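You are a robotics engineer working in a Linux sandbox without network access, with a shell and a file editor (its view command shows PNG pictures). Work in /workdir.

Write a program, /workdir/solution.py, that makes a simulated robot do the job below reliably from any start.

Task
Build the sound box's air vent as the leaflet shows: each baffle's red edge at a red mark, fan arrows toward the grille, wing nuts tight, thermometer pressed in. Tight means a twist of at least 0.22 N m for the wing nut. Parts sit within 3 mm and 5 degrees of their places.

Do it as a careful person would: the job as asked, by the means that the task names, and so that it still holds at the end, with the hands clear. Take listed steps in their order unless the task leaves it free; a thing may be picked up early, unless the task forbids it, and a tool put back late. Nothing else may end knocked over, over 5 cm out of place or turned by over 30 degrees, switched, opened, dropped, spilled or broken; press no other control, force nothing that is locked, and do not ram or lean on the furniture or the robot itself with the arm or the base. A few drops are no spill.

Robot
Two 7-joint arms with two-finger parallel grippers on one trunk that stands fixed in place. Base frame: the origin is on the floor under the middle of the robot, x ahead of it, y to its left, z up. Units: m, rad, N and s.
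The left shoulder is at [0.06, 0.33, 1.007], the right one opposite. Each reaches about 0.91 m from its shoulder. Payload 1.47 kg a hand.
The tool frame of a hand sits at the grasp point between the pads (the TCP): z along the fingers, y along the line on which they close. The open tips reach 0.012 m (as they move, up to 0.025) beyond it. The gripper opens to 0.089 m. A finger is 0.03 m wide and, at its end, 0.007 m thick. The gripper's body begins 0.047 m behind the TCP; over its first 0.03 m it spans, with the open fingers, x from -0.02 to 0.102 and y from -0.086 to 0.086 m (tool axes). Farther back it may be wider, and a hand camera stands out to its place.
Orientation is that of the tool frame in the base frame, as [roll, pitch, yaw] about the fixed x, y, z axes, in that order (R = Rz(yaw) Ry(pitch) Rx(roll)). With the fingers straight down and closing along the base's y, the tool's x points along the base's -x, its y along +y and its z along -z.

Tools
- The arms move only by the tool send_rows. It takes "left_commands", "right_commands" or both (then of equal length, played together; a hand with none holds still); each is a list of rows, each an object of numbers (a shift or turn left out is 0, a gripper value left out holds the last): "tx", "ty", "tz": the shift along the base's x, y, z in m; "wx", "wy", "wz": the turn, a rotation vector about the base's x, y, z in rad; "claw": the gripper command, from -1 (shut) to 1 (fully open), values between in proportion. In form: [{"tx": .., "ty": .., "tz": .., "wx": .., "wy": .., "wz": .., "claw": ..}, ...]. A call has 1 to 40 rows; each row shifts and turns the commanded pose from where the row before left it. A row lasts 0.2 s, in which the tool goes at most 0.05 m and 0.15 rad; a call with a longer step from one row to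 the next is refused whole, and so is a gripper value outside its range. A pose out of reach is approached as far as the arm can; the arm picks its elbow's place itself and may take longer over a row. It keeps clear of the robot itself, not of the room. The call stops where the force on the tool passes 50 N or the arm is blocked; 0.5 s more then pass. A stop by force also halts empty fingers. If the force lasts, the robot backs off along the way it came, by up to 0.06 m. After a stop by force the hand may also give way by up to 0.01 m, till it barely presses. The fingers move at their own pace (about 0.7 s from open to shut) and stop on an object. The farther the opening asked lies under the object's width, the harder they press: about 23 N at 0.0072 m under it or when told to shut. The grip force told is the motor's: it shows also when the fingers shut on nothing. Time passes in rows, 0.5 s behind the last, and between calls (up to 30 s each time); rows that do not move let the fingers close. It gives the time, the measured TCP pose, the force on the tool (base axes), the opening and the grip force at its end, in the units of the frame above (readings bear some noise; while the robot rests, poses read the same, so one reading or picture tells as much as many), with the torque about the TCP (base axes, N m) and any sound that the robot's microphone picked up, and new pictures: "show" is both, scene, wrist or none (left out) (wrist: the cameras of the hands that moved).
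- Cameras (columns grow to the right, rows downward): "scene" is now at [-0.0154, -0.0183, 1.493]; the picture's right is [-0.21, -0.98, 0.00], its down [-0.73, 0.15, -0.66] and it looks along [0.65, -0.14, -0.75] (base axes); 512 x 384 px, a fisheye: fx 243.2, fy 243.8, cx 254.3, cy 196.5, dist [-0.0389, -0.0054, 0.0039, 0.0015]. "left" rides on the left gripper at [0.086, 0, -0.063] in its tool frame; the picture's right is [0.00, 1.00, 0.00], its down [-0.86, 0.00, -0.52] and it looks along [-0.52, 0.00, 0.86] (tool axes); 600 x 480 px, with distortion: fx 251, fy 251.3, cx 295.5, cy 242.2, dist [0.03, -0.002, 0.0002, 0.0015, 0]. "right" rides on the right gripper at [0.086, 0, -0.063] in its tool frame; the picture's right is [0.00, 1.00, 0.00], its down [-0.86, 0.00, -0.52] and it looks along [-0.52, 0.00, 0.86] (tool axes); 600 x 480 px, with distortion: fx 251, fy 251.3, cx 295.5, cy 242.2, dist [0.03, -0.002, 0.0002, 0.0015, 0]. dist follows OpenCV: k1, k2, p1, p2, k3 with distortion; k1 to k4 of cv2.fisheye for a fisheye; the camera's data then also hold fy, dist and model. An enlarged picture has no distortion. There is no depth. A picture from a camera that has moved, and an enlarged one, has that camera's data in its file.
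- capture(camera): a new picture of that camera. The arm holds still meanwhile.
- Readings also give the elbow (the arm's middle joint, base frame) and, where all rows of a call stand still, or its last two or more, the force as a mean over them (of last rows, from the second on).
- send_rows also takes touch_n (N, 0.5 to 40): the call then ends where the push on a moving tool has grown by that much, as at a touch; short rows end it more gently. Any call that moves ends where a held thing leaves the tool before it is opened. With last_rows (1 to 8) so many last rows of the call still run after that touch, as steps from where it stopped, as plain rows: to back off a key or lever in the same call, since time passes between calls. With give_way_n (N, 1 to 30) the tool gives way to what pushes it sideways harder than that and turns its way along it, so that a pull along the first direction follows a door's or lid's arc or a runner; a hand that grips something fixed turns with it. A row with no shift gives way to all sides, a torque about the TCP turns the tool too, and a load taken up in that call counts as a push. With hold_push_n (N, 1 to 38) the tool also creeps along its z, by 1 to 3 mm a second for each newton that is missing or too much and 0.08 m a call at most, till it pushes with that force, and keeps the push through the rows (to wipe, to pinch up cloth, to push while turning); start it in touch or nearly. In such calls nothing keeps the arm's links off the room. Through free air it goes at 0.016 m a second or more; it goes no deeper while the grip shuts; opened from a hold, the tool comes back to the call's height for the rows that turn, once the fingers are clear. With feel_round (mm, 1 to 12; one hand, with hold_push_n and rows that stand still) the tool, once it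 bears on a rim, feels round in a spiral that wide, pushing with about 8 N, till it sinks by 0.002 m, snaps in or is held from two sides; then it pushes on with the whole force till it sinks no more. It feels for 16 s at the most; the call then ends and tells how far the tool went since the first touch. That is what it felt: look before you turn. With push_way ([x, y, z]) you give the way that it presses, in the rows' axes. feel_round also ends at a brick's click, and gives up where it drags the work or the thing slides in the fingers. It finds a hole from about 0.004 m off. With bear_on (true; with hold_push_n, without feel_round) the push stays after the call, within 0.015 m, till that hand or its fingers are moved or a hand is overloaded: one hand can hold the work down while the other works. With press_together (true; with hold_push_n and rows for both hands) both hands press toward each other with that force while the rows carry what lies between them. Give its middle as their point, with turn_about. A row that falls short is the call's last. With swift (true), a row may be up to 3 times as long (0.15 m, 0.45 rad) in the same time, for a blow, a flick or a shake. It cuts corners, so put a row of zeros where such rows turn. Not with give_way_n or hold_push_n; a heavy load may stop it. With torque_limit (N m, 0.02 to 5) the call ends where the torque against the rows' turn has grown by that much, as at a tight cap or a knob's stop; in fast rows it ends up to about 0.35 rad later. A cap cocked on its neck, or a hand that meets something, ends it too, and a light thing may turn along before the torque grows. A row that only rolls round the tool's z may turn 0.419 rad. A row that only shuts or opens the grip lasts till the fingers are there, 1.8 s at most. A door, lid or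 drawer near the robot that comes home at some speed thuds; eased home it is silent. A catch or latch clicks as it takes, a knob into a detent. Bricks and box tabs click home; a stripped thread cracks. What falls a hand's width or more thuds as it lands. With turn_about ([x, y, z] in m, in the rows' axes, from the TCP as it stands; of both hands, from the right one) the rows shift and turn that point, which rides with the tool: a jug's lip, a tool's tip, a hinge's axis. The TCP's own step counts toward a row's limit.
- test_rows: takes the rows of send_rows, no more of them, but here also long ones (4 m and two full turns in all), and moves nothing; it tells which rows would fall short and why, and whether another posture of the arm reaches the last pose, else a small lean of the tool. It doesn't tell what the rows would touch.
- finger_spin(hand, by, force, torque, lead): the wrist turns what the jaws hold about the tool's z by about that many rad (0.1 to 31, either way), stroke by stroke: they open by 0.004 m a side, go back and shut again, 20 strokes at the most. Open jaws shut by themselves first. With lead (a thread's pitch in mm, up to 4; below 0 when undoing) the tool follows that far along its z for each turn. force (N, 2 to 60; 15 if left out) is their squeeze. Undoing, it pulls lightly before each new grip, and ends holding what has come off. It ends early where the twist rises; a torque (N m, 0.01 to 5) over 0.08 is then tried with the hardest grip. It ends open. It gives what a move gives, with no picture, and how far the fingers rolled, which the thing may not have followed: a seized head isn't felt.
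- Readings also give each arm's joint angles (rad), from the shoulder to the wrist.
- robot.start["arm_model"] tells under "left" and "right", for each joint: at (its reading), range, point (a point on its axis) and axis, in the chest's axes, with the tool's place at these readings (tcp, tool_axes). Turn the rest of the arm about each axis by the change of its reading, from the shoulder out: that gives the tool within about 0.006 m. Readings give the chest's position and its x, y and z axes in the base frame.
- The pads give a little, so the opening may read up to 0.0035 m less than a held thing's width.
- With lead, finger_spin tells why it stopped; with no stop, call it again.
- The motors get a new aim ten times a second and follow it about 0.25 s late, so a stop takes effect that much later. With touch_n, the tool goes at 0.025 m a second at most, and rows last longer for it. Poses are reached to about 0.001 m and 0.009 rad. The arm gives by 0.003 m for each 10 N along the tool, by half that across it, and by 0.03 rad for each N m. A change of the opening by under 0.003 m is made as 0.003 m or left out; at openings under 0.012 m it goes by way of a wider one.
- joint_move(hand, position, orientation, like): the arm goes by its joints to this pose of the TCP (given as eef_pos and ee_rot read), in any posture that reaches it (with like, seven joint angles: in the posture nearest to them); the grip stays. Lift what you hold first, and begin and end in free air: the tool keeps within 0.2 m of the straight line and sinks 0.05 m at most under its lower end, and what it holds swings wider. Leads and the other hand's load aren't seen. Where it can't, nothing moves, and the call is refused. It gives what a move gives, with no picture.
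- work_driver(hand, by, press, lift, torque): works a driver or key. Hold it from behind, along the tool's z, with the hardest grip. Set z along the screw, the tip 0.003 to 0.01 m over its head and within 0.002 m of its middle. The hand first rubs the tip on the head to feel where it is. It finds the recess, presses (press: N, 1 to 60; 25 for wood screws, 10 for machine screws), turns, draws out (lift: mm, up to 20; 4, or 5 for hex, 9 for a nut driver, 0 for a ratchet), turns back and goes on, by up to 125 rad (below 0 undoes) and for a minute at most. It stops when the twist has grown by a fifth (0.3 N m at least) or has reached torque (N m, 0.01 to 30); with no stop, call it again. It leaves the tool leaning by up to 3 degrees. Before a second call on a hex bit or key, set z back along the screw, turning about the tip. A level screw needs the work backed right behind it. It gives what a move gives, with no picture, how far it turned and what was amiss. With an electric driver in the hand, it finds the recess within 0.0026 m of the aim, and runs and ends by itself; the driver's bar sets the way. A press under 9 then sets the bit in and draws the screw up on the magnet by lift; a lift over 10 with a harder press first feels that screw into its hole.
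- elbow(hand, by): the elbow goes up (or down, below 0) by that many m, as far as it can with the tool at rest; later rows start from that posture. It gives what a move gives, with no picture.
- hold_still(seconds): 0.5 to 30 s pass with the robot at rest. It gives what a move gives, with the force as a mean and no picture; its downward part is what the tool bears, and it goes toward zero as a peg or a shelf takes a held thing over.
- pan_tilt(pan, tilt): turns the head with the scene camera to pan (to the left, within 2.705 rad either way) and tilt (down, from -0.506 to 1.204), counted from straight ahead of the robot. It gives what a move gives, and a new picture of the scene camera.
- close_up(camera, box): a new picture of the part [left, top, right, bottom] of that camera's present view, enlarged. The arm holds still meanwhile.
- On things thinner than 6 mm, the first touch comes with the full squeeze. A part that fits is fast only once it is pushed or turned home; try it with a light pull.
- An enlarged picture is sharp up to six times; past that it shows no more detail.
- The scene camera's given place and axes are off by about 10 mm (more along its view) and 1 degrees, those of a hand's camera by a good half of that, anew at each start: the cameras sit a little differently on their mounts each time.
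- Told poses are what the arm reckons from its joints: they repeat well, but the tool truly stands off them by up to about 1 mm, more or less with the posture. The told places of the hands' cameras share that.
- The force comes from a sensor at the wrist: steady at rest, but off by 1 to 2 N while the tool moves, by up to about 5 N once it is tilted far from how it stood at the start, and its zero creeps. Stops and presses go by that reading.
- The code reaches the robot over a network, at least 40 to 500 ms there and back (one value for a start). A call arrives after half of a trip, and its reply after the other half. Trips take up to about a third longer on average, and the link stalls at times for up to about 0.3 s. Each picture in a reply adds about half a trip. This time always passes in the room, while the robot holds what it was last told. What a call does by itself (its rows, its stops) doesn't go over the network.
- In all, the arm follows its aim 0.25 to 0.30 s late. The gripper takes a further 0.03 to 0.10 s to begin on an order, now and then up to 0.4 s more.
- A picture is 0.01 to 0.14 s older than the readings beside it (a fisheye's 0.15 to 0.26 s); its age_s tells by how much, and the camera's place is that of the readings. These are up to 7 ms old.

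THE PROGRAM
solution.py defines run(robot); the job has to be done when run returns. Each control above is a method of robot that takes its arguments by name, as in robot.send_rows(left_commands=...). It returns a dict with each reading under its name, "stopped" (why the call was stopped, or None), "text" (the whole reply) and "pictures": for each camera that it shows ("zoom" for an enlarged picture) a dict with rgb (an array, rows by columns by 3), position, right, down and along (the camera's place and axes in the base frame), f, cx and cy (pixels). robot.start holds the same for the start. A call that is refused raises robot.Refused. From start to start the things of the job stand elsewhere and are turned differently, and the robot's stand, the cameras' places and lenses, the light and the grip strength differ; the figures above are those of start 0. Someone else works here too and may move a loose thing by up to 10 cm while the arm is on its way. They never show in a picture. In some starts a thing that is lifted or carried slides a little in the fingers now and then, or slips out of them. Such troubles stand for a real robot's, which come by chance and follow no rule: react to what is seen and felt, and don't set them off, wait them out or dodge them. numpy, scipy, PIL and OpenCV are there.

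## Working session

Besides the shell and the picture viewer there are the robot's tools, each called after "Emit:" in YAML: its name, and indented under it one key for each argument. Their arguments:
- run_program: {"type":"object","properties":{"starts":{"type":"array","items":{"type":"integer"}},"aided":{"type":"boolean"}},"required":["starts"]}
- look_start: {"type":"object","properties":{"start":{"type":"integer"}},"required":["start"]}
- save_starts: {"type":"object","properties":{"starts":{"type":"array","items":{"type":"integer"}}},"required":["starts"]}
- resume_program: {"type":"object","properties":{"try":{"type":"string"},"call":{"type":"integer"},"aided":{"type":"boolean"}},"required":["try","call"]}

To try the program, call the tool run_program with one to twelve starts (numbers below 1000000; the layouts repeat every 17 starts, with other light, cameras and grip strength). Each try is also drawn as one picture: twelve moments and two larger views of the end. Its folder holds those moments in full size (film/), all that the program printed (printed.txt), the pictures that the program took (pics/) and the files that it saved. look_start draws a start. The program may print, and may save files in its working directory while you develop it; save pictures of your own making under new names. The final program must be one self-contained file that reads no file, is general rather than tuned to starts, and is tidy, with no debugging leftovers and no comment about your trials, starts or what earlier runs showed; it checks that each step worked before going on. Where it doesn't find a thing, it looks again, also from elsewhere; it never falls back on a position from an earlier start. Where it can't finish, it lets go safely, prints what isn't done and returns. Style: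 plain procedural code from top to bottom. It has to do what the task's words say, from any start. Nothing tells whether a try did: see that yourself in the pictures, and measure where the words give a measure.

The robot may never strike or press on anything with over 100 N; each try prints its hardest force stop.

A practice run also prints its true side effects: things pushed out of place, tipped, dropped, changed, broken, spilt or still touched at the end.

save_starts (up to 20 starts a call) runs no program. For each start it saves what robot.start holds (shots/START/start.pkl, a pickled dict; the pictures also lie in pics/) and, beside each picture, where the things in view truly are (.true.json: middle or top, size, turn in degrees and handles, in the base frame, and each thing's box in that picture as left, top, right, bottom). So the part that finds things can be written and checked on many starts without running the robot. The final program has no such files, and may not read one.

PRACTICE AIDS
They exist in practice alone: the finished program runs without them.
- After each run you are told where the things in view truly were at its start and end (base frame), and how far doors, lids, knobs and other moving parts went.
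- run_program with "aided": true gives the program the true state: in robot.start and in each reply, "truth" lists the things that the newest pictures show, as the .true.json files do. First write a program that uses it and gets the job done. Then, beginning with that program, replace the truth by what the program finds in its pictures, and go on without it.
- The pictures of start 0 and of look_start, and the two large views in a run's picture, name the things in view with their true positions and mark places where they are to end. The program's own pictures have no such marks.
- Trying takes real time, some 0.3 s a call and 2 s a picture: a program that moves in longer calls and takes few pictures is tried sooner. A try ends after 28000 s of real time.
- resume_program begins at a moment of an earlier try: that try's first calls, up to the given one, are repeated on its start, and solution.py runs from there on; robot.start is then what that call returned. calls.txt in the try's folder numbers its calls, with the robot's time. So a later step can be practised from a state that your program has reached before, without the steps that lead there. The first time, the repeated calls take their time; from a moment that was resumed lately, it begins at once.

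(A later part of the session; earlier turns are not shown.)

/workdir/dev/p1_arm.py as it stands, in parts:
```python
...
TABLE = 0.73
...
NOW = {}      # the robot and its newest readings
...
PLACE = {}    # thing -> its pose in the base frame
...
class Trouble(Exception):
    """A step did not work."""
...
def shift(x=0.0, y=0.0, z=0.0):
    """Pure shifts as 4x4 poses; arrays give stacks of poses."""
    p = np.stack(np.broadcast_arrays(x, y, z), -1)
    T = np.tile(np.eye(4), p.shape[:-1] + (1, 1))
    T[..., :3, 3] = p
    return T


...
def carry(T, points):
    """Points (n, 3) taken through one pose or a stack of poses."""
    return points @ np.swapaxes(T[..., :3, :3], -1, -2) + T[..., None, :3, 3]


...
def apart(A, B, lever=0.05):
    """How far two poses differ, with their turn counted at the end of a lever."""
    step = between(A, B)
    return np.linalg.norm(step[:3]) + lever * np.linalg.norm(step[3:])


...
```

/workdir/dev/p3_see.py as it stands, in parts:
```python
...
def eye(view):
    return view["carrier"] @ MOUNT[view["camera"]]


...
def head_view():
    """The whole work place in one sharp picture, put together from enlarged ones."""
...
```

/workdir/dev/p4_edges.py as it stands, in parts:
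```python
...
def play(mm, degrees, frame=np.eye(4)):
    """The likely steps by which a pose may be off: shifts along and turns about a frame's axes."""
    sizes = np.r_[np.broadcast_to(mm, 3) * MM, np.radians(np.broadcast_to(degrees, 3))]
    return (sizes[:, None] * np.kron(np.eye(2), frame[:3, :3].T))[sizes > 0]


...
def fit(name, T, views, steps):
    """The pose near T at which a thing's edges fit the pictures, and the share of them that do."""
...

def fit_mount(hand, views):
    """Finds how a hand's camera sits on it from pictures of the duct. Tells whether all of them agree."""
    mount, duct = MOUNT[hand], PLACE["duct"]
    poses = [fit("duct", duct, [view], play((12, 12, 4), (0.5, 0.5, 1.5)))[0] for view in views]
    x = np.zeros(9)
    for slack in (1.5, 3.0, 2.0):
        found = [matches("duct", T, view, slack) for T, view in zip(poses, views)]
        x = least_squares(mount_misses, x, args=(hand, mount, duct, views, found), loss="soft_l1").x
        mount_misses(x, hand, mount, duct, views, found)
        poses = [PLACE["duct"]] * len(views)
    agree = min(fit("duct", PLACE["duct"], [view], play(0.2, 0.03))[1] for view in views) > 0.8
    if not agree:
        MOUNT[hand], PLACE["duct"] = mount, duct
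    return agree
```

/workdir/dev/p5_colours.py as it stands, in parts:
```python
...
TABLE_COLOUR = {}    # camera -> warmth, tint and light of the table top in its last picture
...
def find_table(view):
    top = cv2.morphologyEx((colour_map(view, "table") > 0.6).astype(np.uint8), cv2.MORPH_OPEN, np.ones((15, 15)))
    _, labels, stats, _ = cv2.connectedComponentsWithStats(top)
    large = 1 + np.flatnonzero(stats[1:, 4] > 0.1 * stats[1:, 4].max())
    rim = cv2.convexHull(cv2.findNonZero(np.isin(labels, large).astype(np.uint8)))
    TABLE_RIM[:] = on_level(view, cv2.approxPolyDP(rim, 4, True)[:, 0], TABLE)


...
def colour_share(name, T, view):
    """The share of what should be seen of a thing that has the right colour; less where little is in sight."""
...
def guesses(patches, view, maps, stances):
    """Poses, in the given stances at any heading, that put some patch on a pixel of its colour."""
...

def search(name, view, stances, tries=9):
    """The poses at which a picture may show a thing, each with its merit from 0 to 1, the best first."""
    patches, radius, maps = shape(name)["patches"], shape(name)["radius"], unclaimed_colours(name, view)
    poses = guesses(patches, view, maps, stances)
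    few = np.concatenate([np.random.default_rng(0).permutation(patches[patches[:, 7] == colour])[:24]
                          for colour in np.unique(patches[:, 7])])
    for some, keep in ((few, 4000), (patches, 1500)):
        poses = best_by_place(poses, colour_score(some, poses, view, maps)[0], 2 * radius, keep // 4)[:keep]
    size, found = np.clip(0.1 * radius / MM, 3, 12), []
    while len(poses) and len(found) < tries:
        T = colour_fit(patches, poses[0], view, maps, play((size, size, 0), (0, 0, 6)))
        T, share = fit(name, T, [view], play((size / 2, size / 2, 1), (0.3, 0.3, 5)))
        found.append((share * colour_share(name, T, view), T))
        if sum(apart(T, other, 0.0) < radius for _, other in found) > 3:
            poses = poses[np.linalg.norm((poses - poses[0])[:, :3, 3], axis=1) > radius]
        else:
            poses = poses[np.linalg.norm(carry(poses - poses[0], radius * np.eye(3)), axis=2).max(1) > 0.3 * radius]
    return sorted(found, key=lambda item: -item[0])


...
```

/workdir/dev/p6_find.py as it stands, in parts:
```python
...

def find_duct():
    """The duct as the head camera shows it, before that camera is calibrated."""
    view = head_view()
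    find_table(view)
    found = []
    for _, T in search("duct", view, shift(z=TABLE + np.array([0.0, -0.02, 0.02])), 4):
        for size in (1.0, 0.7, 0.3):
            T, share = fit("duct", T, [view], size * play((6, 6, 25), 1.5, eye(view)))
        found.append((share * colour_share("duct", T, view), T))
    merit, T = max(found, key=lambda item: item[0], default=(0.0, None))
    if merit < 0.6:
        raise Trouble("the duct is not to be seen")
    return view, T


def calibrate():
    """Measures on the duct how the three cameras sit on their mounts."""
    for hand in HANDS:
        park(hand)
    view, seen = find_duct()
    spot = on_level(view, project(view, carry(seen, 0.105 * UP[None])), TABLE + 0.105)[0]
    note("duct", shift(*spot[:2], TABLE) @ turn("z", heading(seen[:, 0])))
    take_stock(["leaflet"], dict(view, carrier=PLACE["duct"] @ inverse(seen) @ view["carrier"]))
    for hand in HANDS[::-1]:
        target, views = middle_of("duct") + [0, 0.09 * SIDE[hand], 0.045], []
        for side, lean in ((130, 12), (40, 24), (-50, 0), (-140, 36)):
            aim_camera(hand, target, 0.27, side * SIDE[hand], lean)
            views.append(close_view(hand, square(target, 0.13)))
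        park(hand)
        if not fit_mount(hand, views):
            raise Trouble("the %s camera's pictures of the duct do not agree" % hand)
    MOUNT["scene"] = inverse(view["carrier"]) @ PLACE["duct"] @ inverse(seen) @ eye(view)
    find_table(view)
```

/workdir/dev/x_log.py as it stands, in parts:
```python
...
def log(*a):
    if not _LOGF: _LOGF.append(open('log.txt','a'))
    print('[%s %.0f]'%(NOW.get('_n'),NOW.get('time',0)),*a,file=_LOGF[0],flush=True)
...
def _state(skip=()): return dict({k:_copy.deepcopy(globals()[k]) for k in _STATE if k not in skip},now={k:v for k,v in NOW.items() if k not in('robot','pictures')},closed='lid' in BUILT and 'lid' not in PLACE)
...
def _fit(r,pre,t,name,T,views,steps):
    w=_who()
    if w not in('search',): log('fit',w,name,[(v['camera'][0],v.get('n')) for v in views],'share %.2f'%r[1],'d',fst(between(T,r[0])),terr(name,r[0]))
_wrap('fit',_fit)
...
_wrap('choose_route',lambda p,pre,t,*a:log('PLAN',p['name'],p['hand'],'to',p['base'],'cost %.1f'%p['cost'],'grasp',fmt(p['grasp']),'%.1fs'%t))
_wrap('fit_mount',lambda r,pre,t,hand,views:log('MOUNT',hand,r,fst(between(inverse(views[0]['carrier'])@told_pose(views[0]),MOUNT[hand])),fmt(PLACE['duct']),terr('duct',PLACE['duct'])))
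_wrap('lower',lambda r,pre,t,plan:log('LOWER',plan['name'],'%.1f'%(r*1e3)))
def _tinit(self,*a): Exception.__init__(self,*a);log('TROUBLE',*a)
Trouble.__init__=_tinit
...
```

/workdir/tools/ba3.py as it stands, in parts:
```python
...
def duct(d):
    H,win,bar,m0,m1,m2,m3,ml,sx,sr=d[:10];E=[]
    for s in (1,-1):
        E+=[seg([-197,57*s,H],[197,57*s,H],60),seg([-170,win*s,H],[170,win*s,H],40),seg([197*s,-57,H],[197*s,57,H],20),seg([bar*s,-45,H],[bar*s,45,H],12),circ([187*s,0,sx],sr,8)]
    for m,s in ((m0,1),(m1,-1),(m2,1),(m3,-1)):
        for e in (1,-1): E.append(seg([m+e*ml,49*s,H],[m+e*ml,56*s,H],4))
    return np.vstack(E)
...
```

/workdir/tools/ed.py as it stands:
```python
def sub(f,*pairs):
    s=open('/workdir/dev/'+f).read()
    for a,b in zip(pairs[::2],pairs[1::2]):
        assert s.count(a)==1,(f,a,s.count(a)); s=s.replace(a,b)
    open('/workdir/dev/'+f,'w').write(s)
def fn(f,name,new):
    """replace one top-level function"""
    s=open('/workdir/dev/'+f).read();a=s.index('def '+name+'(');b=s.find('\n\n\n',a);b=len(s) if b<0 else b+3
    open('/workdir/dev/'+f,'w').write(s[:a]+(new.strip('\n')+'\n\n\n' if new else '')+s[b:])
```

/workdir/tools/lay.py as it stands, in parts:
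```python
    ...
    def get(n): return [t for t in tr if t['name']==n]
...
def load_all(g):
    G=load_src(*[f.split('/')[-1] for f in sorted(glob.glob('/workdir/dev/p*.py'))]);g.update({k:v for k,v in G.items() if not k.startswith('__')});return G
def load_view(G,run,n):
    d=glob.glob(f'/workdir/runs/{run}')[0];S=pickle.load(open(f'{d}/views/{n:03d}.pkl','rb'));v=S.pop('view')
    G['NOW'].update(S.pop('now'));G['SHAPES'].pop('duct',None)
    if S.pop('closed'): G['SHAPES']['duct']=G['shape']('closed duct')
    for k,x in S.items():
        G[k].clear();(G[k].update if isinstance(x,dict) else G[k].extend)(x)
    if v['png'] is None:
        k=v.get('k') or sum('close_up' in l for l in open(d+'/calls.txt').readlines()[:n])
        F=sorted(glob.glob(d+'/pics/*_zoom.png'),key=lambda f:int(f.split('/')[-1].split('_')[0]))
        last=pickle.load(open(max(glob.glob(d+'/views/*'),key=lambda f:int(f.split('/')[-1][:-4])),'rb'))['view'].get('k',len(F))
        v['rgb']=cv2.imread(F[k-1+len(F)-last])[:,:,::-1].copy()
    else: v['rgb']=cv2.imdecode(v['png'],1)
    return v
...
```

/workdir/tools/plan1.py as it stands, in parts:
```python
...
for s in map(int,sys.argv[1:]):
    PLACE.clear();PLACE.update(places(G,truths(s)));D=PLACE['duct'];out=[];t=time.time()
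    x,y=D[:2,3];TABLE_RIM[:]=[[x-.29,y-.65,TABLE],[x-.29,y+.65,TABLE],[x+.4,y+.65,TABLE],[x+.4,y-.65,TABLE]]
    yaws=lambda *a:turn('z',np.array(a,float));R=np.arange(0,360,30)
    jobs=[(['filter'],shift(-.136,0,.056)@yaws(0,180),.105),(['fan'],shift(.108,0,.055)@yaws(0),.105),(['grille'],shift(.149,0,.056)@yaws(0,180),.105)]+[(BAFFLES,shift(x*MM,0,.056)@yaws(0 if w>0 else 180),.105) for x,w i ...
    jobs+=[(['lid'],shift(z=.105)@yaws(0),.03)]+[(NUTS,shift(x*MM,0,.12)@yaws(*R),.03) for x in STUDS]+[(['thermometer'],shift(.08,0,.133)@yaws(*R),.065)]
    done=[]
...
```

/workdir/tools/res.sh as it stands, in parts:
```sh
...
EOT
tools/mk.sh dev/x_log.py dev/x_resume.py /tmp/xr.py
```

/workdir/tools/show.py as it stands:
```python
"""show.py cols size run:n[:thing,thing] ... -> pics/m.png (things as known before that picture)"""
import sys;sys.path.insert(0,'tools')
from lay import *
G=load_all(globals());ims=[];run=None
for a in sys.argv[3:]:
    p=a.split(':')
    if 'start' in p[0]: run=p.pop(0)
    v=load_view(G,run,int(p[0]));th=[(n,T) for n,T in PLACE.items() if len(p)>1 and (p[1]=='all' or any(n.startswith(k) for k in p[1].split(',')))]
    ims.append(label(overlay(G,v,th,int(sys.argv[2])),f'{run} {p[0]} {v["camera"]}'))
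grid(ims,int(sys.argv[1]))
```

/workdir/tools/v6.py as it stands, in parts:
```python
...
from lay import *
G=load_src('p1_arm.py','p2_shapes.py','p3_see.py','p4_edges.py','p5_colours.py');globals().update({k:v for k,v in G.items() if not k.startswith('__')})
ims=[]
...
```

```bash
cd /workdir; for s in 0 2 3; do grep "genexpr\|MOUNT\|fit_mount" runs/014_start$s/log.txt | cut -c9-120; done; for s in 4 6 7; do grep "STEP\|TROUBLE" runs/014_start$s/log.txt | sed 's/(\[.*)//' | cut -c1-100 | tr '\n' ';'; echo; done; python3 tools/show.py 4 480 014_start0:15 18 21 24 014_start2:15 18 21 24
```

```text
fit fit_mount duct [('l', 15)] share 0.47 d (-36.8 -4.5 -7.5 | -0.1 -0.1 -1.0) ERR(6.1 -0.1 -7.5 yaw -0 tilt 0/0
fit fit_mount duct [('l', 18)] share 0.73 d (-41.2 -18.0 -6.5 | 0.3 -0.2 -1.1) ERR(1.4 -14.1 -6.5 yaw -1 tilt 0/
fit fit_mount duct [('l', 21)] share 1.00 d (-36.8 -4.7 -4.4 | 0.1 -0.2 -1.2) ERR(5.9 -0.4 -4.4 yaw -1 tilt 0/0)
fit fit_mount duct [('l', 24)] share 0.21 d (-36.7 -10.8 -1.4 | -0.1 -0.1 -1.0) ERR(6.1 -6.5 -1.4 yaw -0 tilt 0/
fit <genexpr> duct [('l', 15)] share 0.23 d (0.3 -0.0 0.1 | 0.0 0.0 -0.0) ERR(4.3 -4.0 0.1 yaw -0 tilt 0/0)
fit <genexpr> duct [('l', 18)] share 0.60 d (-0.0 0.0 0.1 | 0.0 -0.0 0.0) ERR(3.9 -4.0 0.1 yaw -0 tilt 0/0)
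fit <genexpr> duct [('l', 21)] share 1.00 d (0.0 0.1 0.1 | 0.0 -0.0 -0.0) ERR(4.0 -3.9 0.1 yaw -0 tilt 0/0)
fit <genexpr> duct [('l', 24)] share 0.50 d (-0.0 -0.1 -0.1 | 0.0 0.0 0.0) ERR(3.9 -4.1 -0.1 yaw -0 tilt 0/0)
MOUNT left False (1.0 -0.1 0.3 | 0.1 0.1 -0.1) (736.9 -136.7 730.0 | 0.0 0.0 88.6) ERR(42.9 4.3 0.0 yaw 1 tilt 0
fit fit_mount duct [('l', 15)] share 0.62 d (21.4 -12.8 -4.7 | -0.2 0.5 -0.1) ERR(-1.8 -11.8 -4.7 yaw -0 tilt 1/
fit fit_mount duct [('l', 18)] share 0.98 d (16.4 1.4 14.2 | 0.1 0.5 -0.1) ERR(-6.8 2.0 14.2 yaw -0 tilt 0/0)
fit fit_mount duct [('l', 21)] share 0.61 d (19.9 -2.9 -5.6 | 0.3 0.2 -0.0) ERR(-3.7 -2.4 -5.6 yaw -0 tilt 0/0)
fit fit_mount duct [('l', 24)] share 0.68 d (26.5 8.4 -2.6 | -0.3 0.0 -0.2) ERR(2.8 9.5 -2.6 yaw -0 tilt 0/0)
fit <genexpr> duct [('l', 15)] share 0.69 d (0.1 0.1 0.2 | 0.0 0.0 -0.0) ERR(-1.1 -0.3 0.2 yaw -0 tilt 0/0)
fit <genexpr> duct [('l', 18)] share 0.65 d (-0.1 -0.1 -0.1 | 0.0 0.0 -0.0) ERR(-1.3 -0.5 -0.1 yaw -0 tilt 0/0)
fit <genexpr> duct [('l', 21)] share 0.58 d (0.1 0.1 -0.0 | -0.0 0.0 0.0) ERR(-1.1 -0.3 -0.0 yaw -0 tilt 0/0)
fit <genexpr> duct [('l', 24)] share 0.49 d (-0.1 -0.2 -0.0 | -0.0 0.0 0.0) ERR(-1.3 -0.6 -0.0 yaw -0 tilt 0/0)
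MOUNT left False (1.7 0.7 0.4 | 0.1 0.1 0.0) (621.3 -35.2 730.0 | 0.0 0.0 75.9) ERR(-23.7 0.8 0.0 yaw -0 tilt 0/
fit fit_mount duct [('l', 15)] share 0.81 d (10.5 3.7 1.2 | -0.6 0.1 -0.5) ERR(6.1 -23.1 1.1 yaw -0 tilt 1/0)
fit fit_mount duct [('l', 18)] share 0.83 d (6.4 8.2 -2.5 | 0.1 0.6 -0.3) ERR(2.4 -19.4 -2.5 yaw -0 tilt 1/0)
fit fit_mount duct [('l', 21)] share 0.82 d (11.2 13.1 -1.6 | 0.5 -0.2 -0.1) ERR(6.5 -14.9 -1.6 yaw -0 tilt 1/0)
fit fit_mount duct [('l', 24)] share 0.60 d (11.4 21.6 1.1 | -0.3 -0.6 -0.0) ERR(6.2 -5.6 1.1 yaw 0 tilt 1/0)
fit <genexpr> duct [('l', 15)] share 0.81 d (0.1 0.1 0.1 | -0.0 0.0 -0.0) ERR(6.1 -18.9 0.1 yaw -0 tilt 0/0)
fit <genexpr> duct [('l', 18)] share 0.83 d (-0.1 -0.1 -0.1 | -0.0 -0.0 0.0) ERR(5.9 -19.0 -0.1 yaw -0 tilt 0/0)
fit <genexpr> duct [('l', 21)] share 0.82 d (0.2 -0.1 -0.0 | -0.0 0.0 0.0) ERR(6.2 -19.0 -0.0 yaw -0 tilt 0/0)
fit <genexpr> duct [('l', 24)] share 0.78 d (-0.1 0.0 -0.1 | -0.0 -0.0 0.0) ERR(5.9 -18.9 -0.1 yaw -0 tilt 0/0)
MOUNT left False (1.5 1.0 0.2 | 0.0 -0.0 0.1) (595.4 -171.5 730.0 | 0.0 0.0 108.1) ERR(-4.6 -27.5 0.0 yaw 0 tilt
[82 143] STEP 0 draw_duct_near () real 151 cpu 37;[82 143] STEP 1 put_in_plate  real 151 cpu 37;[105 181] STEP 2 put_in_plate  real 190 cpu 39;[130 221] STEP 3 put_in_plate  real 235 cpu 40;[161 265] STEP 4 put_in_plate  real 278 cpu 43;[186 311] STEP 5 put_in_plate  real 318 cpu 45;[210 353] STEP 6 put_in_plate  real 352 cpu 47;[234 390] STEP 7 put_in_plate  real 389 cpu 49;[258 428] STEP 8 put_on_lid () real 423 cpu 50;[270 446] TROUBLE no free way for the left arm;[322 517] STEP 8 put_on_lid () real 499 cpu 62;[346 553] STEP 9 screw_on_nut (-187,) real 529 cpu 64;[426 693] STEP 10 screw_on_nut (187,) real 682 cpu 65;[531 871] STEP 11 press_in_thermometer () real 859 cpu 67;[543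 895] TROUBLE no free way for the right arm;[564 918] STEP 11 press_in_thermometer () real 904 cpu 75;[575 944] TROUBLE no free way for the right arm;[596 966] STEP 11 press_in_thermometer () real 950 cpu 82;[607 993] TROUBLE no free way for the right arm;[628 1014] STEP 11 press_in_thermometer () real 993 cpu 89;[639 1041] TROUBLE no free way for the right arm;
[55 120] STEP 0 draw_duct_near () real 125 cpu 29;[69 147] STEP 1 put_in_plate  real 145 cpu 30;[94 196] STEP 2 put_in_plate  real 191 cpu 32;[118 240] STEP 3 put_in_plate  real 238 cpu 34;[160 296] TROUBLE the grille does not go down into its place;[187 340] STEP 3 put_in_plate  real 338 cpu 45;[210 382] STEP 4 put_in_plate  real 375 cpu 47;[235 435] STEP 5 put_in_plate  real 421 cpu 49;[268 500] STEP 6 put_in_plate  real 478 cpu 53;[292 547] STEP 7 put_in_plate  real 519 cpu 55;[315 590] STEP 8 put_on_lid () real 554 cpu 57;[339 630] STEP 9 screw_on_nut (-187,) real 586 cpu 58;[391 724] TROUBLE the wing nut does not find its stud;[417 765] STEP 9 screw_on_nut (-187,) real 716 cpu 65;[497 922] STEP 10 screw_on_nut (187,) real 886 cpu 66;[572 1053] TROUBLE the wing nut does not find its stud;[647 1172] STEP 10 screw_on_nut (187,) real 1126 cpu 83;[655 1187] TROUBLE the wing nut is not where it was;[714 1281] STEP 10 screw_on_nut (187,) real 1213 cpu 94;[722 1297] TROUBLE the wing nut is not where it was;[765 1374] STEP 10 screw_on_nut (187,) real 1289 cpu 109;[773 1389] TROUBLE the wing nut is not where it was;
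[57 110] STEP 0 draw_duct_near () real 109 cpu 28;[57 110] STEP 1 put_in_plate  real 109 cpu 28;[80 150] STEP 2 put_in_plate  real 147 cpu 30;[103 192] STEP 3 put_in_plate  real 187 cpu 31;[126 233] STEP 4 put_in_plate  real 223 cpu 33;[150 279] STEP 5 put_in_plate  real 261 cpu 35;[174 323] STEP 6 put_in_plate  real 296 cpu 37;[199 368] STEP 7 put_in_plate  real 331 cpu 39;[224 413] STEP 8 put_on_lid () real 369 cpu 41;[237 437] TROUBLE no free way for the right arm;[264 474] STEP 8 put_on_lid () real 420 cpu 48;[275 496] TROUBLE no free way for the right arm;[302 534] STEP 8 put_on_lid () real 470 cpu 54;[313 557] TROUBLE no free way for the right arm;[340 594] STEP 8 put_on_lid () real 514 cpu 60;[351 615] TROUBLE no free way for the right arm;
```

View /workdir/pics/m.png

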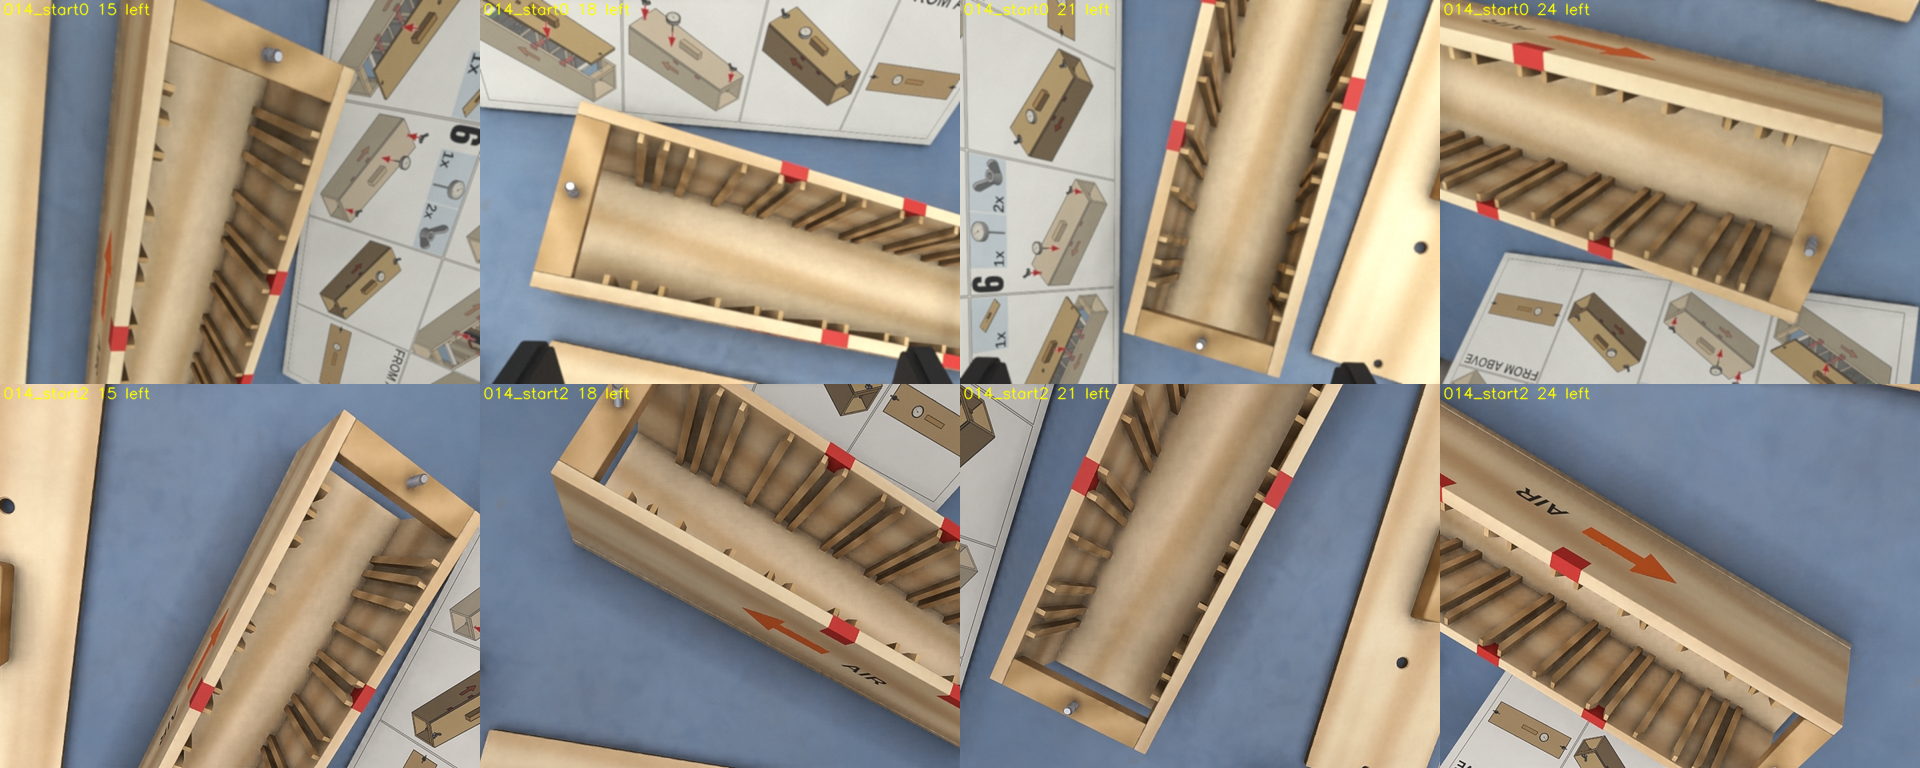

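```bash
cd /workdir; cat > /tmp/e.py <<'EOF'
import sys;sys.path.insert(0,'tools')
from ed import *
sub('p5_colours.py','def search(name, view, stances, tries=9):','def search(name, view, stances, tries=9, near=None):',
'''    poses = guesses(patches, view, maps, stances)
''','''    poses = guesses(patches, view, maps, stances)
    if near is not None:
        poses = poses[np.linalg.norm(carry(poses - near, radius * np.eye(3)), axis=2).max(1) < 0.07]
''')
sub('p4_edges.py','def fit_mount(hand, views):','def fit_mount(hand, views, poses):','''    poses = [fit("duct", duct, [view], play((12, 12, 4), (0.5, 0.5, 1.5)))[0] for view in views]
''','',"""from pictures of the duct. Tells whether all of them agree.""","""from the duct's poses in its pictures. Tells whether all agree.""")
fn('p6_find.py','find_duct','''
def duct_in(view):
    """The duct's pose as a camera shows it that is not calibrated yet."""
    found = []
    for _, T in search("duct", view, shift(z=TABLE + np.array([0.0, -0.015, 0.015])), 4, PLACE.get("duct")):
        for size in (1.0, 0.7, 0.3):
            T, share = fit("duct", T, [view], size * play((5, 5, 25 * apart(T, eye(view), 0.0)), 1.5, eye(view)))
        found.append((share * colour_share("duct", T, view), T))
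    merit, T = max(found, key=lambda item: item[0], default=(0.0, None))
    if merit < 0.55:
        raise Trouble("the %s camera does not show the duct" % view["camera"])
    return T
''')
sub('p6_find.py','''    view, seen = find_duct()
''','''    PLACE.clear()
    view = head_view()
    find_table(view)
    seen = duct_in(view)
''','fit_mount(hand, views)','fit_mount(hand, views, [duct_in(one) for one in views])')
sub('x_log.py','lambda r,pre,t,hand,views:','lambda r,pre,t,hand,views,p:',"log('TROUBLE',*a)","log('TROUBLE',*a);pickle.dump(dict(_state(('LENS',)),loc={k:v for k,v in sys._getframe(1).f_locals.items() if k not in('view','views')}),open('trouble_%d.pkl'%NOW.get('_n',0),'wb'))",
 "if w not in('search',)","if w not in('search','duct_in')")
EOF
python3 /tmp/e.py; python3 - <<'EOF'
s=open('/workdir/tools/lay.py').read()
s=s.replace('''def load_view(G,run,n):
    d=glob.glob(f'/workdir/runs/{run}')[0];S=pickle.load(open(f'{d}/views/{n:03d}.pkl','rb'));v=S.pop('view')
    G['NOW'].update(S.pop('now'));G['SHAPES'].pop('duct',None)
    if S.pop('closed'): G['SHAPES']['duct']=G['shape']('closed duct')
    for k,x in S.items():
        G[k].clear();(G[k].update if isinstance(x,dict) else G[k].extend)(x)
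''','''def load_state(G,f):
    S=pickle.load(open(glob.glob(f if f[0]=='/' else '/workdir/runs/'+f)[0],'rb'));v=S.pop('view',None) or S.pop('loc',None)
    G['NOW'].update(S.pop('now'));G['SHAPES'].pop('duct',None)
    if S.pop('closed'): G['SHAPES']['duct']=G['shape']('closed duct')
    for k,x in S.items():
        G[k].clear();(G[k].update if isinstance(x,dict) else G[k].extend)(x)
    return v
def load_view(G,run,n):
    d=glob.glob(f'/workdir/runs/{run}')[0];v=load_state(G,f'{d}/views/{n:03d}.pkl')
''')
open('/workdir/tools/lay.py','w').write(s)
EOF
cat > tools/cal.py <<'EOF'
import sys,time;sys.path.insert(0,'tools')
from lay import *
G=load_all(globals())
for r in sys.argv[1:]:
    N=sorted(int(f[-7:-4]) for f in glob.glob(f'runs/{r}/views/*'))
    for ns in (N[1:5],N[5:9]):
        if len(ns)<4: continue
        V=[load_view(G,r,n) for n in ns];t=time.time();P=[duct_in(v) for v in V]
        print(r,fit_mount(V[0]['camera'],V,P),PLACE['duct'][:2,3].round(4),[round(float(fit('duct',PLACE['duct'],[v],play(.2,.03))[1]),2) for v in V],'%.1f'%(time.time()-t))
EOF
OMP_NUM_THREADS=1 python3 tools/cal.py 014_start{0,2,3,4,6,7}; L=runs/014_start6/log.txt; awk '/STEP 0/,/STEP 1/' $L | cut -c1-170 | tail -14;  awk '/STEP 3/,/TROUBLE/' $L | grep "PLAN\|sight_load\|LOWER\|touch_n': 5\|follow duct" | cut -c1-170 | head -24
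```

```text
014_start0 True [ 0.6938 -0.1403] [0.98, 0.97, 1.0, 0.98] 8.1
[61 133]   . hold_ l  (652.1 -5.1 890.2 | 179.8 -10.1 -73.9) F [0.2, 0.3, 0.5] M [-0.04, 0.04, -0.03] w 35.6 g 0.1  
[62 133] fit follow duct [('l', 62)] share 0.99 d (0.5 0.1 0.0 | 0.0 0.1 -0.4) ERR(-0.5 -0.8 -0.0 yaw -0 tilt 0/0)
[62 133] fit follow duct [('l', 62)] share 0.99 d (-0.1 -0.0 0.0 | -0.0 0.0 0.0) ERR(-0.6 -0.8 0.0 yaw -0 tilt 0/0)
[62 133] FOLLOW duct True colour 0.84
[63 136]   . send_ l {'touch_n': 6} (653.2 -6.6 875.5 | 179.9 -10.2 -74.4) F [0.2, 0.0, 0.6] M [0.01, 0.05, -0.02] w 35.6 g 0.0  
[64 139]   . send_ l {'touch_n': 4} (655.9 -13.6 830.6 | 179.9 -10.2 -74.4) F [0.1, 0.2, 0.6] M [-0.02, 0.03, -0.02] w 35.6 g 0.1  
[65 141]   . send_ l  (655.8 -13.7 830.9 | 179.9 -10.1 -74.1) F [0.2, 0.2, 0.6] M [-0.03, 0.08, 0.09] w 15.1 g 27.8  
[66 144]   . send_ l  (635.5 -18.0 830.9 | 180.0 -10.0 -79.8) F [1.8, 1.3, 0.3] M [-0.04, -0.06, 0.07] w 15.1 g 27.7  
[67 145]   . send_ l  (635.0 -19.2 830.6 | 180.0 -10.0 -79.8) F [0.1, 0.1, 0.4] M [-0.02, 0.03, -0.01] w 24.8 g 0.1  
[68 147]   . send_ l  (634.3 -11.6 870.1 | -179.9 -10.0 -79.8) F [-0.1, 0.2, 0.4] M [-0.02, 0.0, -0.01] w 24.8 g 0.2  
[69 147] fit follow duct [('s', 69)] share 0.98 d (-0.9 -0.7 -0.3 | 0.0 -0.0 0.1) ERR(-0.1 -0.4 -0.1 yaw 0 tilt 0/0)
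[69 147] fit follow duct [('s', 69)] share 0.98 d (0.2 -0.0 -0.2 | -0.0 -0.0 -0.0) ERR(0.1 -0.4 -0.3 yaw 0 tilt 0/0)
[69 147] FOLLOW duct True colour 0.93
[69 147] STEP 1 put_in_plate (['filter'], -136, [0.0, 180.0]) real 145 cpu 30
[118 240] PLAN grille right to duct cost 1.2 grasp (0.0 2.5 50.4 | 180.0 -25.0 -90.0) 0.4s
[133 267] fit follow duct [('r', 133)] share 0.99 d (0.4 -0.2 0.1 | -0.0 -0.0 -0.0) ERR(-0.6 -0.3 0.6 yaw 0 tilt 0/0)
[133 267] fit follow duct [('r', 133)] share 0.99 d (0.0 -0.0 0.1 | -0.0 -0.0 0.0) ERR(-0.5 -0.3 0.6 yaw 0 tilt 0/0)
[136 267] fit sight_load grille [('r', 134), ('l', 135), ('s', 136)] share 0.58 d (-1.2 -0.6 -3.1 | -0.5 1.4 0.5) ERR(-2.5 1.4 19.7 yaw 1 tilt 1/3)
[138 273]   . send_ r {'touch_n': 5} (656.2 129.9 953.2 | -179.1 -27.1 9.4) F [-0.3, -0.6, 1.1] M [-0.03, -0.01, 0.0] w 5.9 g 26.6 STOP stopped in row 3 (right hand): the
[138 273] LOWER grille 113.2
[140 274] fit follow duct [('r', 140)] share 0.98 d (-0.1 0.3 0.0 | -0.0 -0.0 -0.0) ERR(-0.6 -0.0 0.7 yaw 0 tilt 0/0)
[140 274] fit follow duct [('r', 140)] share 0.98 d (0.0 -0.0 0.0 | -0.0 -0.0 0.0) ERR(-0.6 -0.0 0.7 yaw 0 tilt 0/0)
[143 274] fit sight_load grille [('r', 141), ('l', 142), ('s', 143)] share 0.50 d (-1.4 -0.3 -2.0 | -0.1 2.2 -0.0) ERR(-3.6 2.8 17.6 yaw 0 tilt 2/4)
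[145 280]   . send_ r {'touch_n': 5} (656.6 129.6 953.3 | -179.0 -27.0 9.5) F [-0.9, -0.5, 0.8] M [0.1, 0.05, 0.06] w 5.9 g 27.1 STOP stopped in row 4 (right hand): the f
[145 280] LOWER grille 111.4
[147 281] fit follow duct [('r', 147)] share 0.97 d (0.2 -0.1 -0.0 | -0.0 -0.0 -0.0) ERR(-0.4 -0.1 0.6 yaw 0 tilt 0/0)
[147 281] fit follow duct [('r', 147)] share 0.98 d (0.0 -0.0 -0.0 | -0.0 -0.0 -0.0) ERR(-0.4 -0.1 0.6 yaw 0 tilt 0/0)
[150 281] fit sight_load grille [('r', 148), ('l', 149), ('s', 150)] share 0.45 d (-0.7 -0.0 -0.6 | -0.7 1.6 0.7) ERR(-3.0 2.3 17.2 yaw 1 tilt 2/4)
[152 287]   . send_ r {'touch_n': 5} (654.5 130.0 953.4 | -179.1 -31.0 9.1) F [-1.0, -0.1, 0.4] M [0.05, -0.01, 0.02] w 5.9 g 26.7 STOP stopped in row 4 (right hand): the
[152 287] LOWER grille 111.2
[154 289] fit follow duct [('r', 154)] share 0.98 d (0.0 -0.3 0.1 | -0.0 0.0 -0.0) ERR(-0.4 -0.4 0.8 yaw 0 tilt 0/0)
[154 289] fit follow duct [('r', 154)] share 0.98 d (-0.0 0.0 0.1 | -0.0 0.0 0.0) ERR(-0.4 -0.4 0.8 yaw 0 tilt 0/0)
[157 289] fit sight_load grille [('r', 155), ('l', 156), ('s', 157)] share 0.48 d (-0.7 0.0 -0.4 | -0.3 0.9 0.6) ERR(-2.7 1.4 17.1 yaw 2 tilt 1/3)
[159 294]   . send_ r {'touch_n': 5} (655.1 128.5 953.6 | -179.1 -30.9 8.1) F [-1.0, -0.2, 0.6] M [0.08, -0.03, 0.05] w 5.9 g 26.4 STOP stopped in row 4 (right hand): the
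[159 294] LOWER grille 110.8
[187 340] PLAN grille right to duct cost 1.2 grasp (-0.0 -2.5 50.4 | 180.0 -25.0 90.0) 0.2s
[202 366] fit follow duct [('r', 202)] share 0.98 d (0.4 -0.2 0.5 | -0.1 0.0 -0.1) ERR(-0.7 -0.3 0.7 yaw 0 tilt 0/0)
[202 366] fit follow duct [('r', 202)] share 0.98 d (0.0 -0.1 0.2 | -0.1 0.0 0.0) ERR(-0.6 -0.3 0.9 yaw 0 tilt 0/0)Traceback (most recent call last):
  File "/workdir/tools/cal.py", line 8, in <module>
    V=[load_view(G,r,n) for n in ns];t=time.time();P=[duct_in(v) for v in V]
                                                      ~~~~~~~^^^
  File "sol", line 1155, in duct_in
Trouble: the left camera does not show the duct
```

```bash
cd /workdir; L=runs/014_start6/log.txt; awk '/^\[122 /,/^\[133 /' $L | cut -c1-150; python3 tools/show.py 3 640 014_start6:134:grille 135:grille 136:grille; cat > /tmp/t.py <<'EOF'
import sys,time;sys.path.insert(0,'tools')
from lay import *
G=load_all(globals())
for r in ('014_start2','014_start3'):
  V=[load_view(G,r,n) for n in (15,18,21,24)]
  for v in V:
    F=search("duct", v, shift(z=TABLE + np.array([0.0, -0.015, 0.015])), 4, PLACE.get("duct"))
    print(TABLE_COLOUR['left'].round(2),[(round(float(m),2),round(float(colour_share('duct',T,v)),2),(T[:3,3]*1e3).round().tolist()) for m,T in F])
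EOF
OMP_NUM_THREADS=1 python3 /tmp/t.py
```

```text
[122 248]   . joint r  (517.1 -372.3 884.4 | -179.7 -24.9 -2.1) F [0.1, -0.1, -0.2] M [0.02, 0.0, -0.01] w 21.9 g 0.1  
[123 249]   . hold_ r  (517.4 -372.3 884.5 | 179.7 -24.9 -1.9) F [0.1, -0.3, -0.3] M [0.04, -0.01, 0.02] w 21.9 g 0.0  
[124 249] fit follow grille [('r', 124)] share 0.99 d (-1.4 1.3 -0.1 | -0.0 -0.0 0.7) ERR(-0.3 -0.2 -1.5 yaw -0 tilt 0/0)
[124 249] fit follow grille [('r', 124)] share 0.99 d (-1.5 0.0 -0.0 | -0.0 -0.0 0.0) ERR(-1.8 -0.2 -1.6 yaw -0 tilt 0/0)
[124 249] FOLLOW grille True colour 1.00
[125 252]   . send_ r {'touch_n': 6} (520.4 -371.8 870.2 | 179.7 -24.8 -1.4) F [-0.1, -0.7, -0.3] M [0.1, -0.04, 0.05] w 21.9 g 0.1  
[126 255]   . send_ r {'touch_n': 4} (540.5 -371.8 829.8 | 179.8 -24.8 -1.4) F [-0.2, -0.5, -0.2] M [0.06, -0.04, 0.04] w 21.9 g 0.1  
[127 257]   . send_ r  (540.4 -371.8 829.9 | 179.8 -24.9 -1.4) F [-0.4, -0.3, -0.1] M [0.05, -0.07, 0.03] w 5.9 g 27.1  
[128 259]   . send_ r  (540.1 -372.2 859.9 | 179.8 -24.8 -1.4) F [0.0, -0.5, -0.9] M [0.07, -0.01, 0.03] w 5.9 g 26.8  
[129 260]   . joint r  (540.1 -371.9 1000.3 | 179.8 -24.6 -1.3) F [-0.1, -0.6, -1.0] M [0.08, -0.03, 0.03] w 5.9 g 27.4  
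[130 264]   . joint r  (641.2 114.5 1082.7 | 179.8 -24.8 10.3) F [-0.2, -0.4, -0.8] M [0.05, -0.04, 0.02] w 5.9 g 26.6  
[131 265]   . joint r  (657.4 127.4 953.2 | -179.9 -25.4 10.2) F [-1.3, -0.2, 10.3] M [-0.01, 0.05, -0.01] w 5.9 g 26.7  
[132 267]   . hold_ r  (657.4 127.4 953.2 | -179.8 -25.4 10.2) F [-1.3, -0.2, 10.2] M [0.0, 0.05, 0.0] w 5.9 g 27.5  
[133 267] fit follow duct [('r', 133)] share 0.99 d (0.4 -0.2 0.1 | -0.0 -0.0 -0.0) ERR(-0.6 -0.3 0.6 yaw 0 tilt 0/0)
[-0.29  0.03  4.92] [(0.22, 0.72, [687.0, -30.0, 715.0]), (0.18, 0.73, [725.0, -27.0, 715.0]), (0.15, 0.78, [695.0, -42.0, 746.0]), (0.15, 0.8, [684.0, -49.0, 745.0])]
[-0.3   0.03  4.84] [(0.18, 0.82, [683.0, -39.0, 745.0]), (0.18, 0.75, [695.0, -40.0, 731.0]), (0.18, 0.8, [670.0, -50.0, 745.0]), (0.15, 0.77, [707.0, -7.0, 715.0])]
[-0.3   0.03  4.82] [(0.92, 0.92, [644.0, -34.0, 746.0]), (0.33, 0.68, [646.0, -21.0, 716.0]), (0.06, 0.53, [574.0, -43.0, 745.0]), (0.04, 0.65, [562.0, -33.0, 715.0])]
[-0.3   0.04  4.9 ] [(0.38, 0.86, [651.0, -45.0, 716.0]), (0.38, 0.81, [657.0, -24.0, 715.0]), (0.18, 0.71, [672.0, 0.0, 729.0]), (0.16, 0.77, [672.0, -24.0, 744.0])]
[-0.3  -0.08  4.87] [(0.84, 0.9, [601.0, -149.0, 730.0]), (0.48, 0.84, [626.0, -230.0, 730.0]), (0.33, 0.63, [606.0, -145.0, 716.0]), (0.14, 0.51, [523.0, -171.0, 745.0])]
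[-0.3  -0.08  4.99] [(0.49, 0.77, [625.0, -236.0, 728.0]), (0.32, 0.6, [601.0, -140.0, 713.0]), (0.32, 0.62, [601.0, -141.0, 714.0]), (0.09, 0.6, [674.0, -163.0, 730.0])]
[-0.29 -0.08  4.89] [(0.57, 0.79, [630.0, -232.0, 729.0]), (0.42, 0.81, [597.0, -140.0, 716.0]), (0.42, 0.81, [597.0, -141.0, 716.0]), (0.15, 0.75, [536.0, -182.0, 730.0])]
[-0.3  -0.08  4.92] [(0.8, 0.83, [605.0, -144.0, 731.0]), (0.48, 0.74, [621.0, -161.0, 713.0]), (0.1, 0.6, [643.0, -199.0, 729.0]), (0.09, 0.65, [651.0, -139.0, 715.0])]
```

View /workdir/pics/m.png

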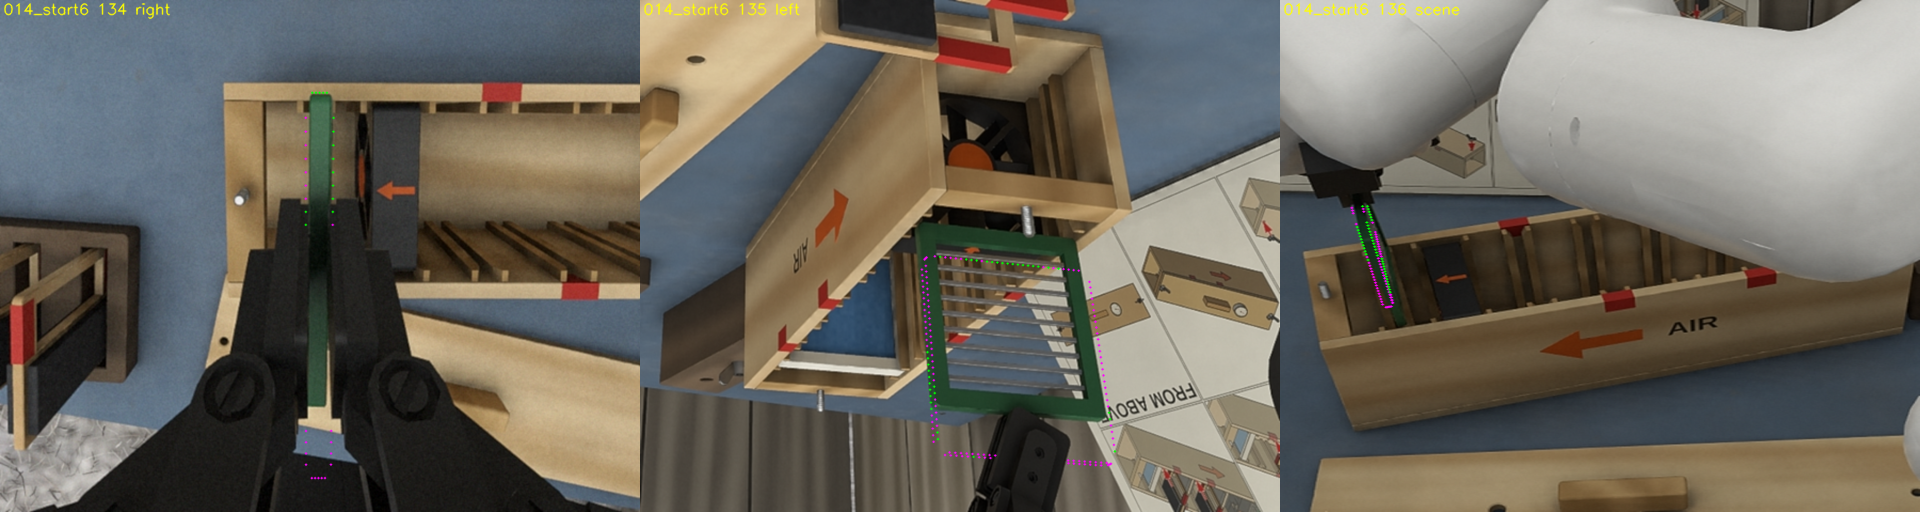

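```bash
cd /workdir && wc -l dev/*.py tools/* && cat dev/p1_arm.py
```

```text
    394 dev/p1_arm.py
    214 dev/p2_shapes.py
     90 dev/p3_see.py
    183 dev/p4_edges.py
    192 dev/p5_colours.py
    108 dev/p6_find.py
    118 dev/p7_grasp.py
    129 dev/p8_handle.py
    165 dev/p9_job.py
     21 dev/x1.py
     44 dev/x2.py
     28 dev/x3.py
     28 dev/x4.py
     37 dev/x5.py
     63 dev/x_base.py
     58 dev/x_log.py
      5 dev/x_resume.py
      0 tools/__pycache__
     14 tools/ba.py
     21 tools/ba2.py
     62 tools/ba3.py
      9 tools/cal.py
     12 tools/cams5.pkl
      9 tools/ed.py
     17 tools/kin0.py
     71 tools/lay.py
      2 tools/mk.sh
     13 tools/mont.py
     38 tools/orth.py
     23 tools/plan1.py
     24 tools/reach.py
      9 tools/res.sh
     10 tools/show.py
     17 tools/survey.py
      9 tools/t1.py
      7 tools/t2.py
     21 tools/v1.py
      8 tools/v2.py
     24 tools/v3.py
     14 tools/v4.py
     10 tools/v5.py
     12 tools/v6.py
   2333 totalwc: tools/__pycache__: Is a directory
```

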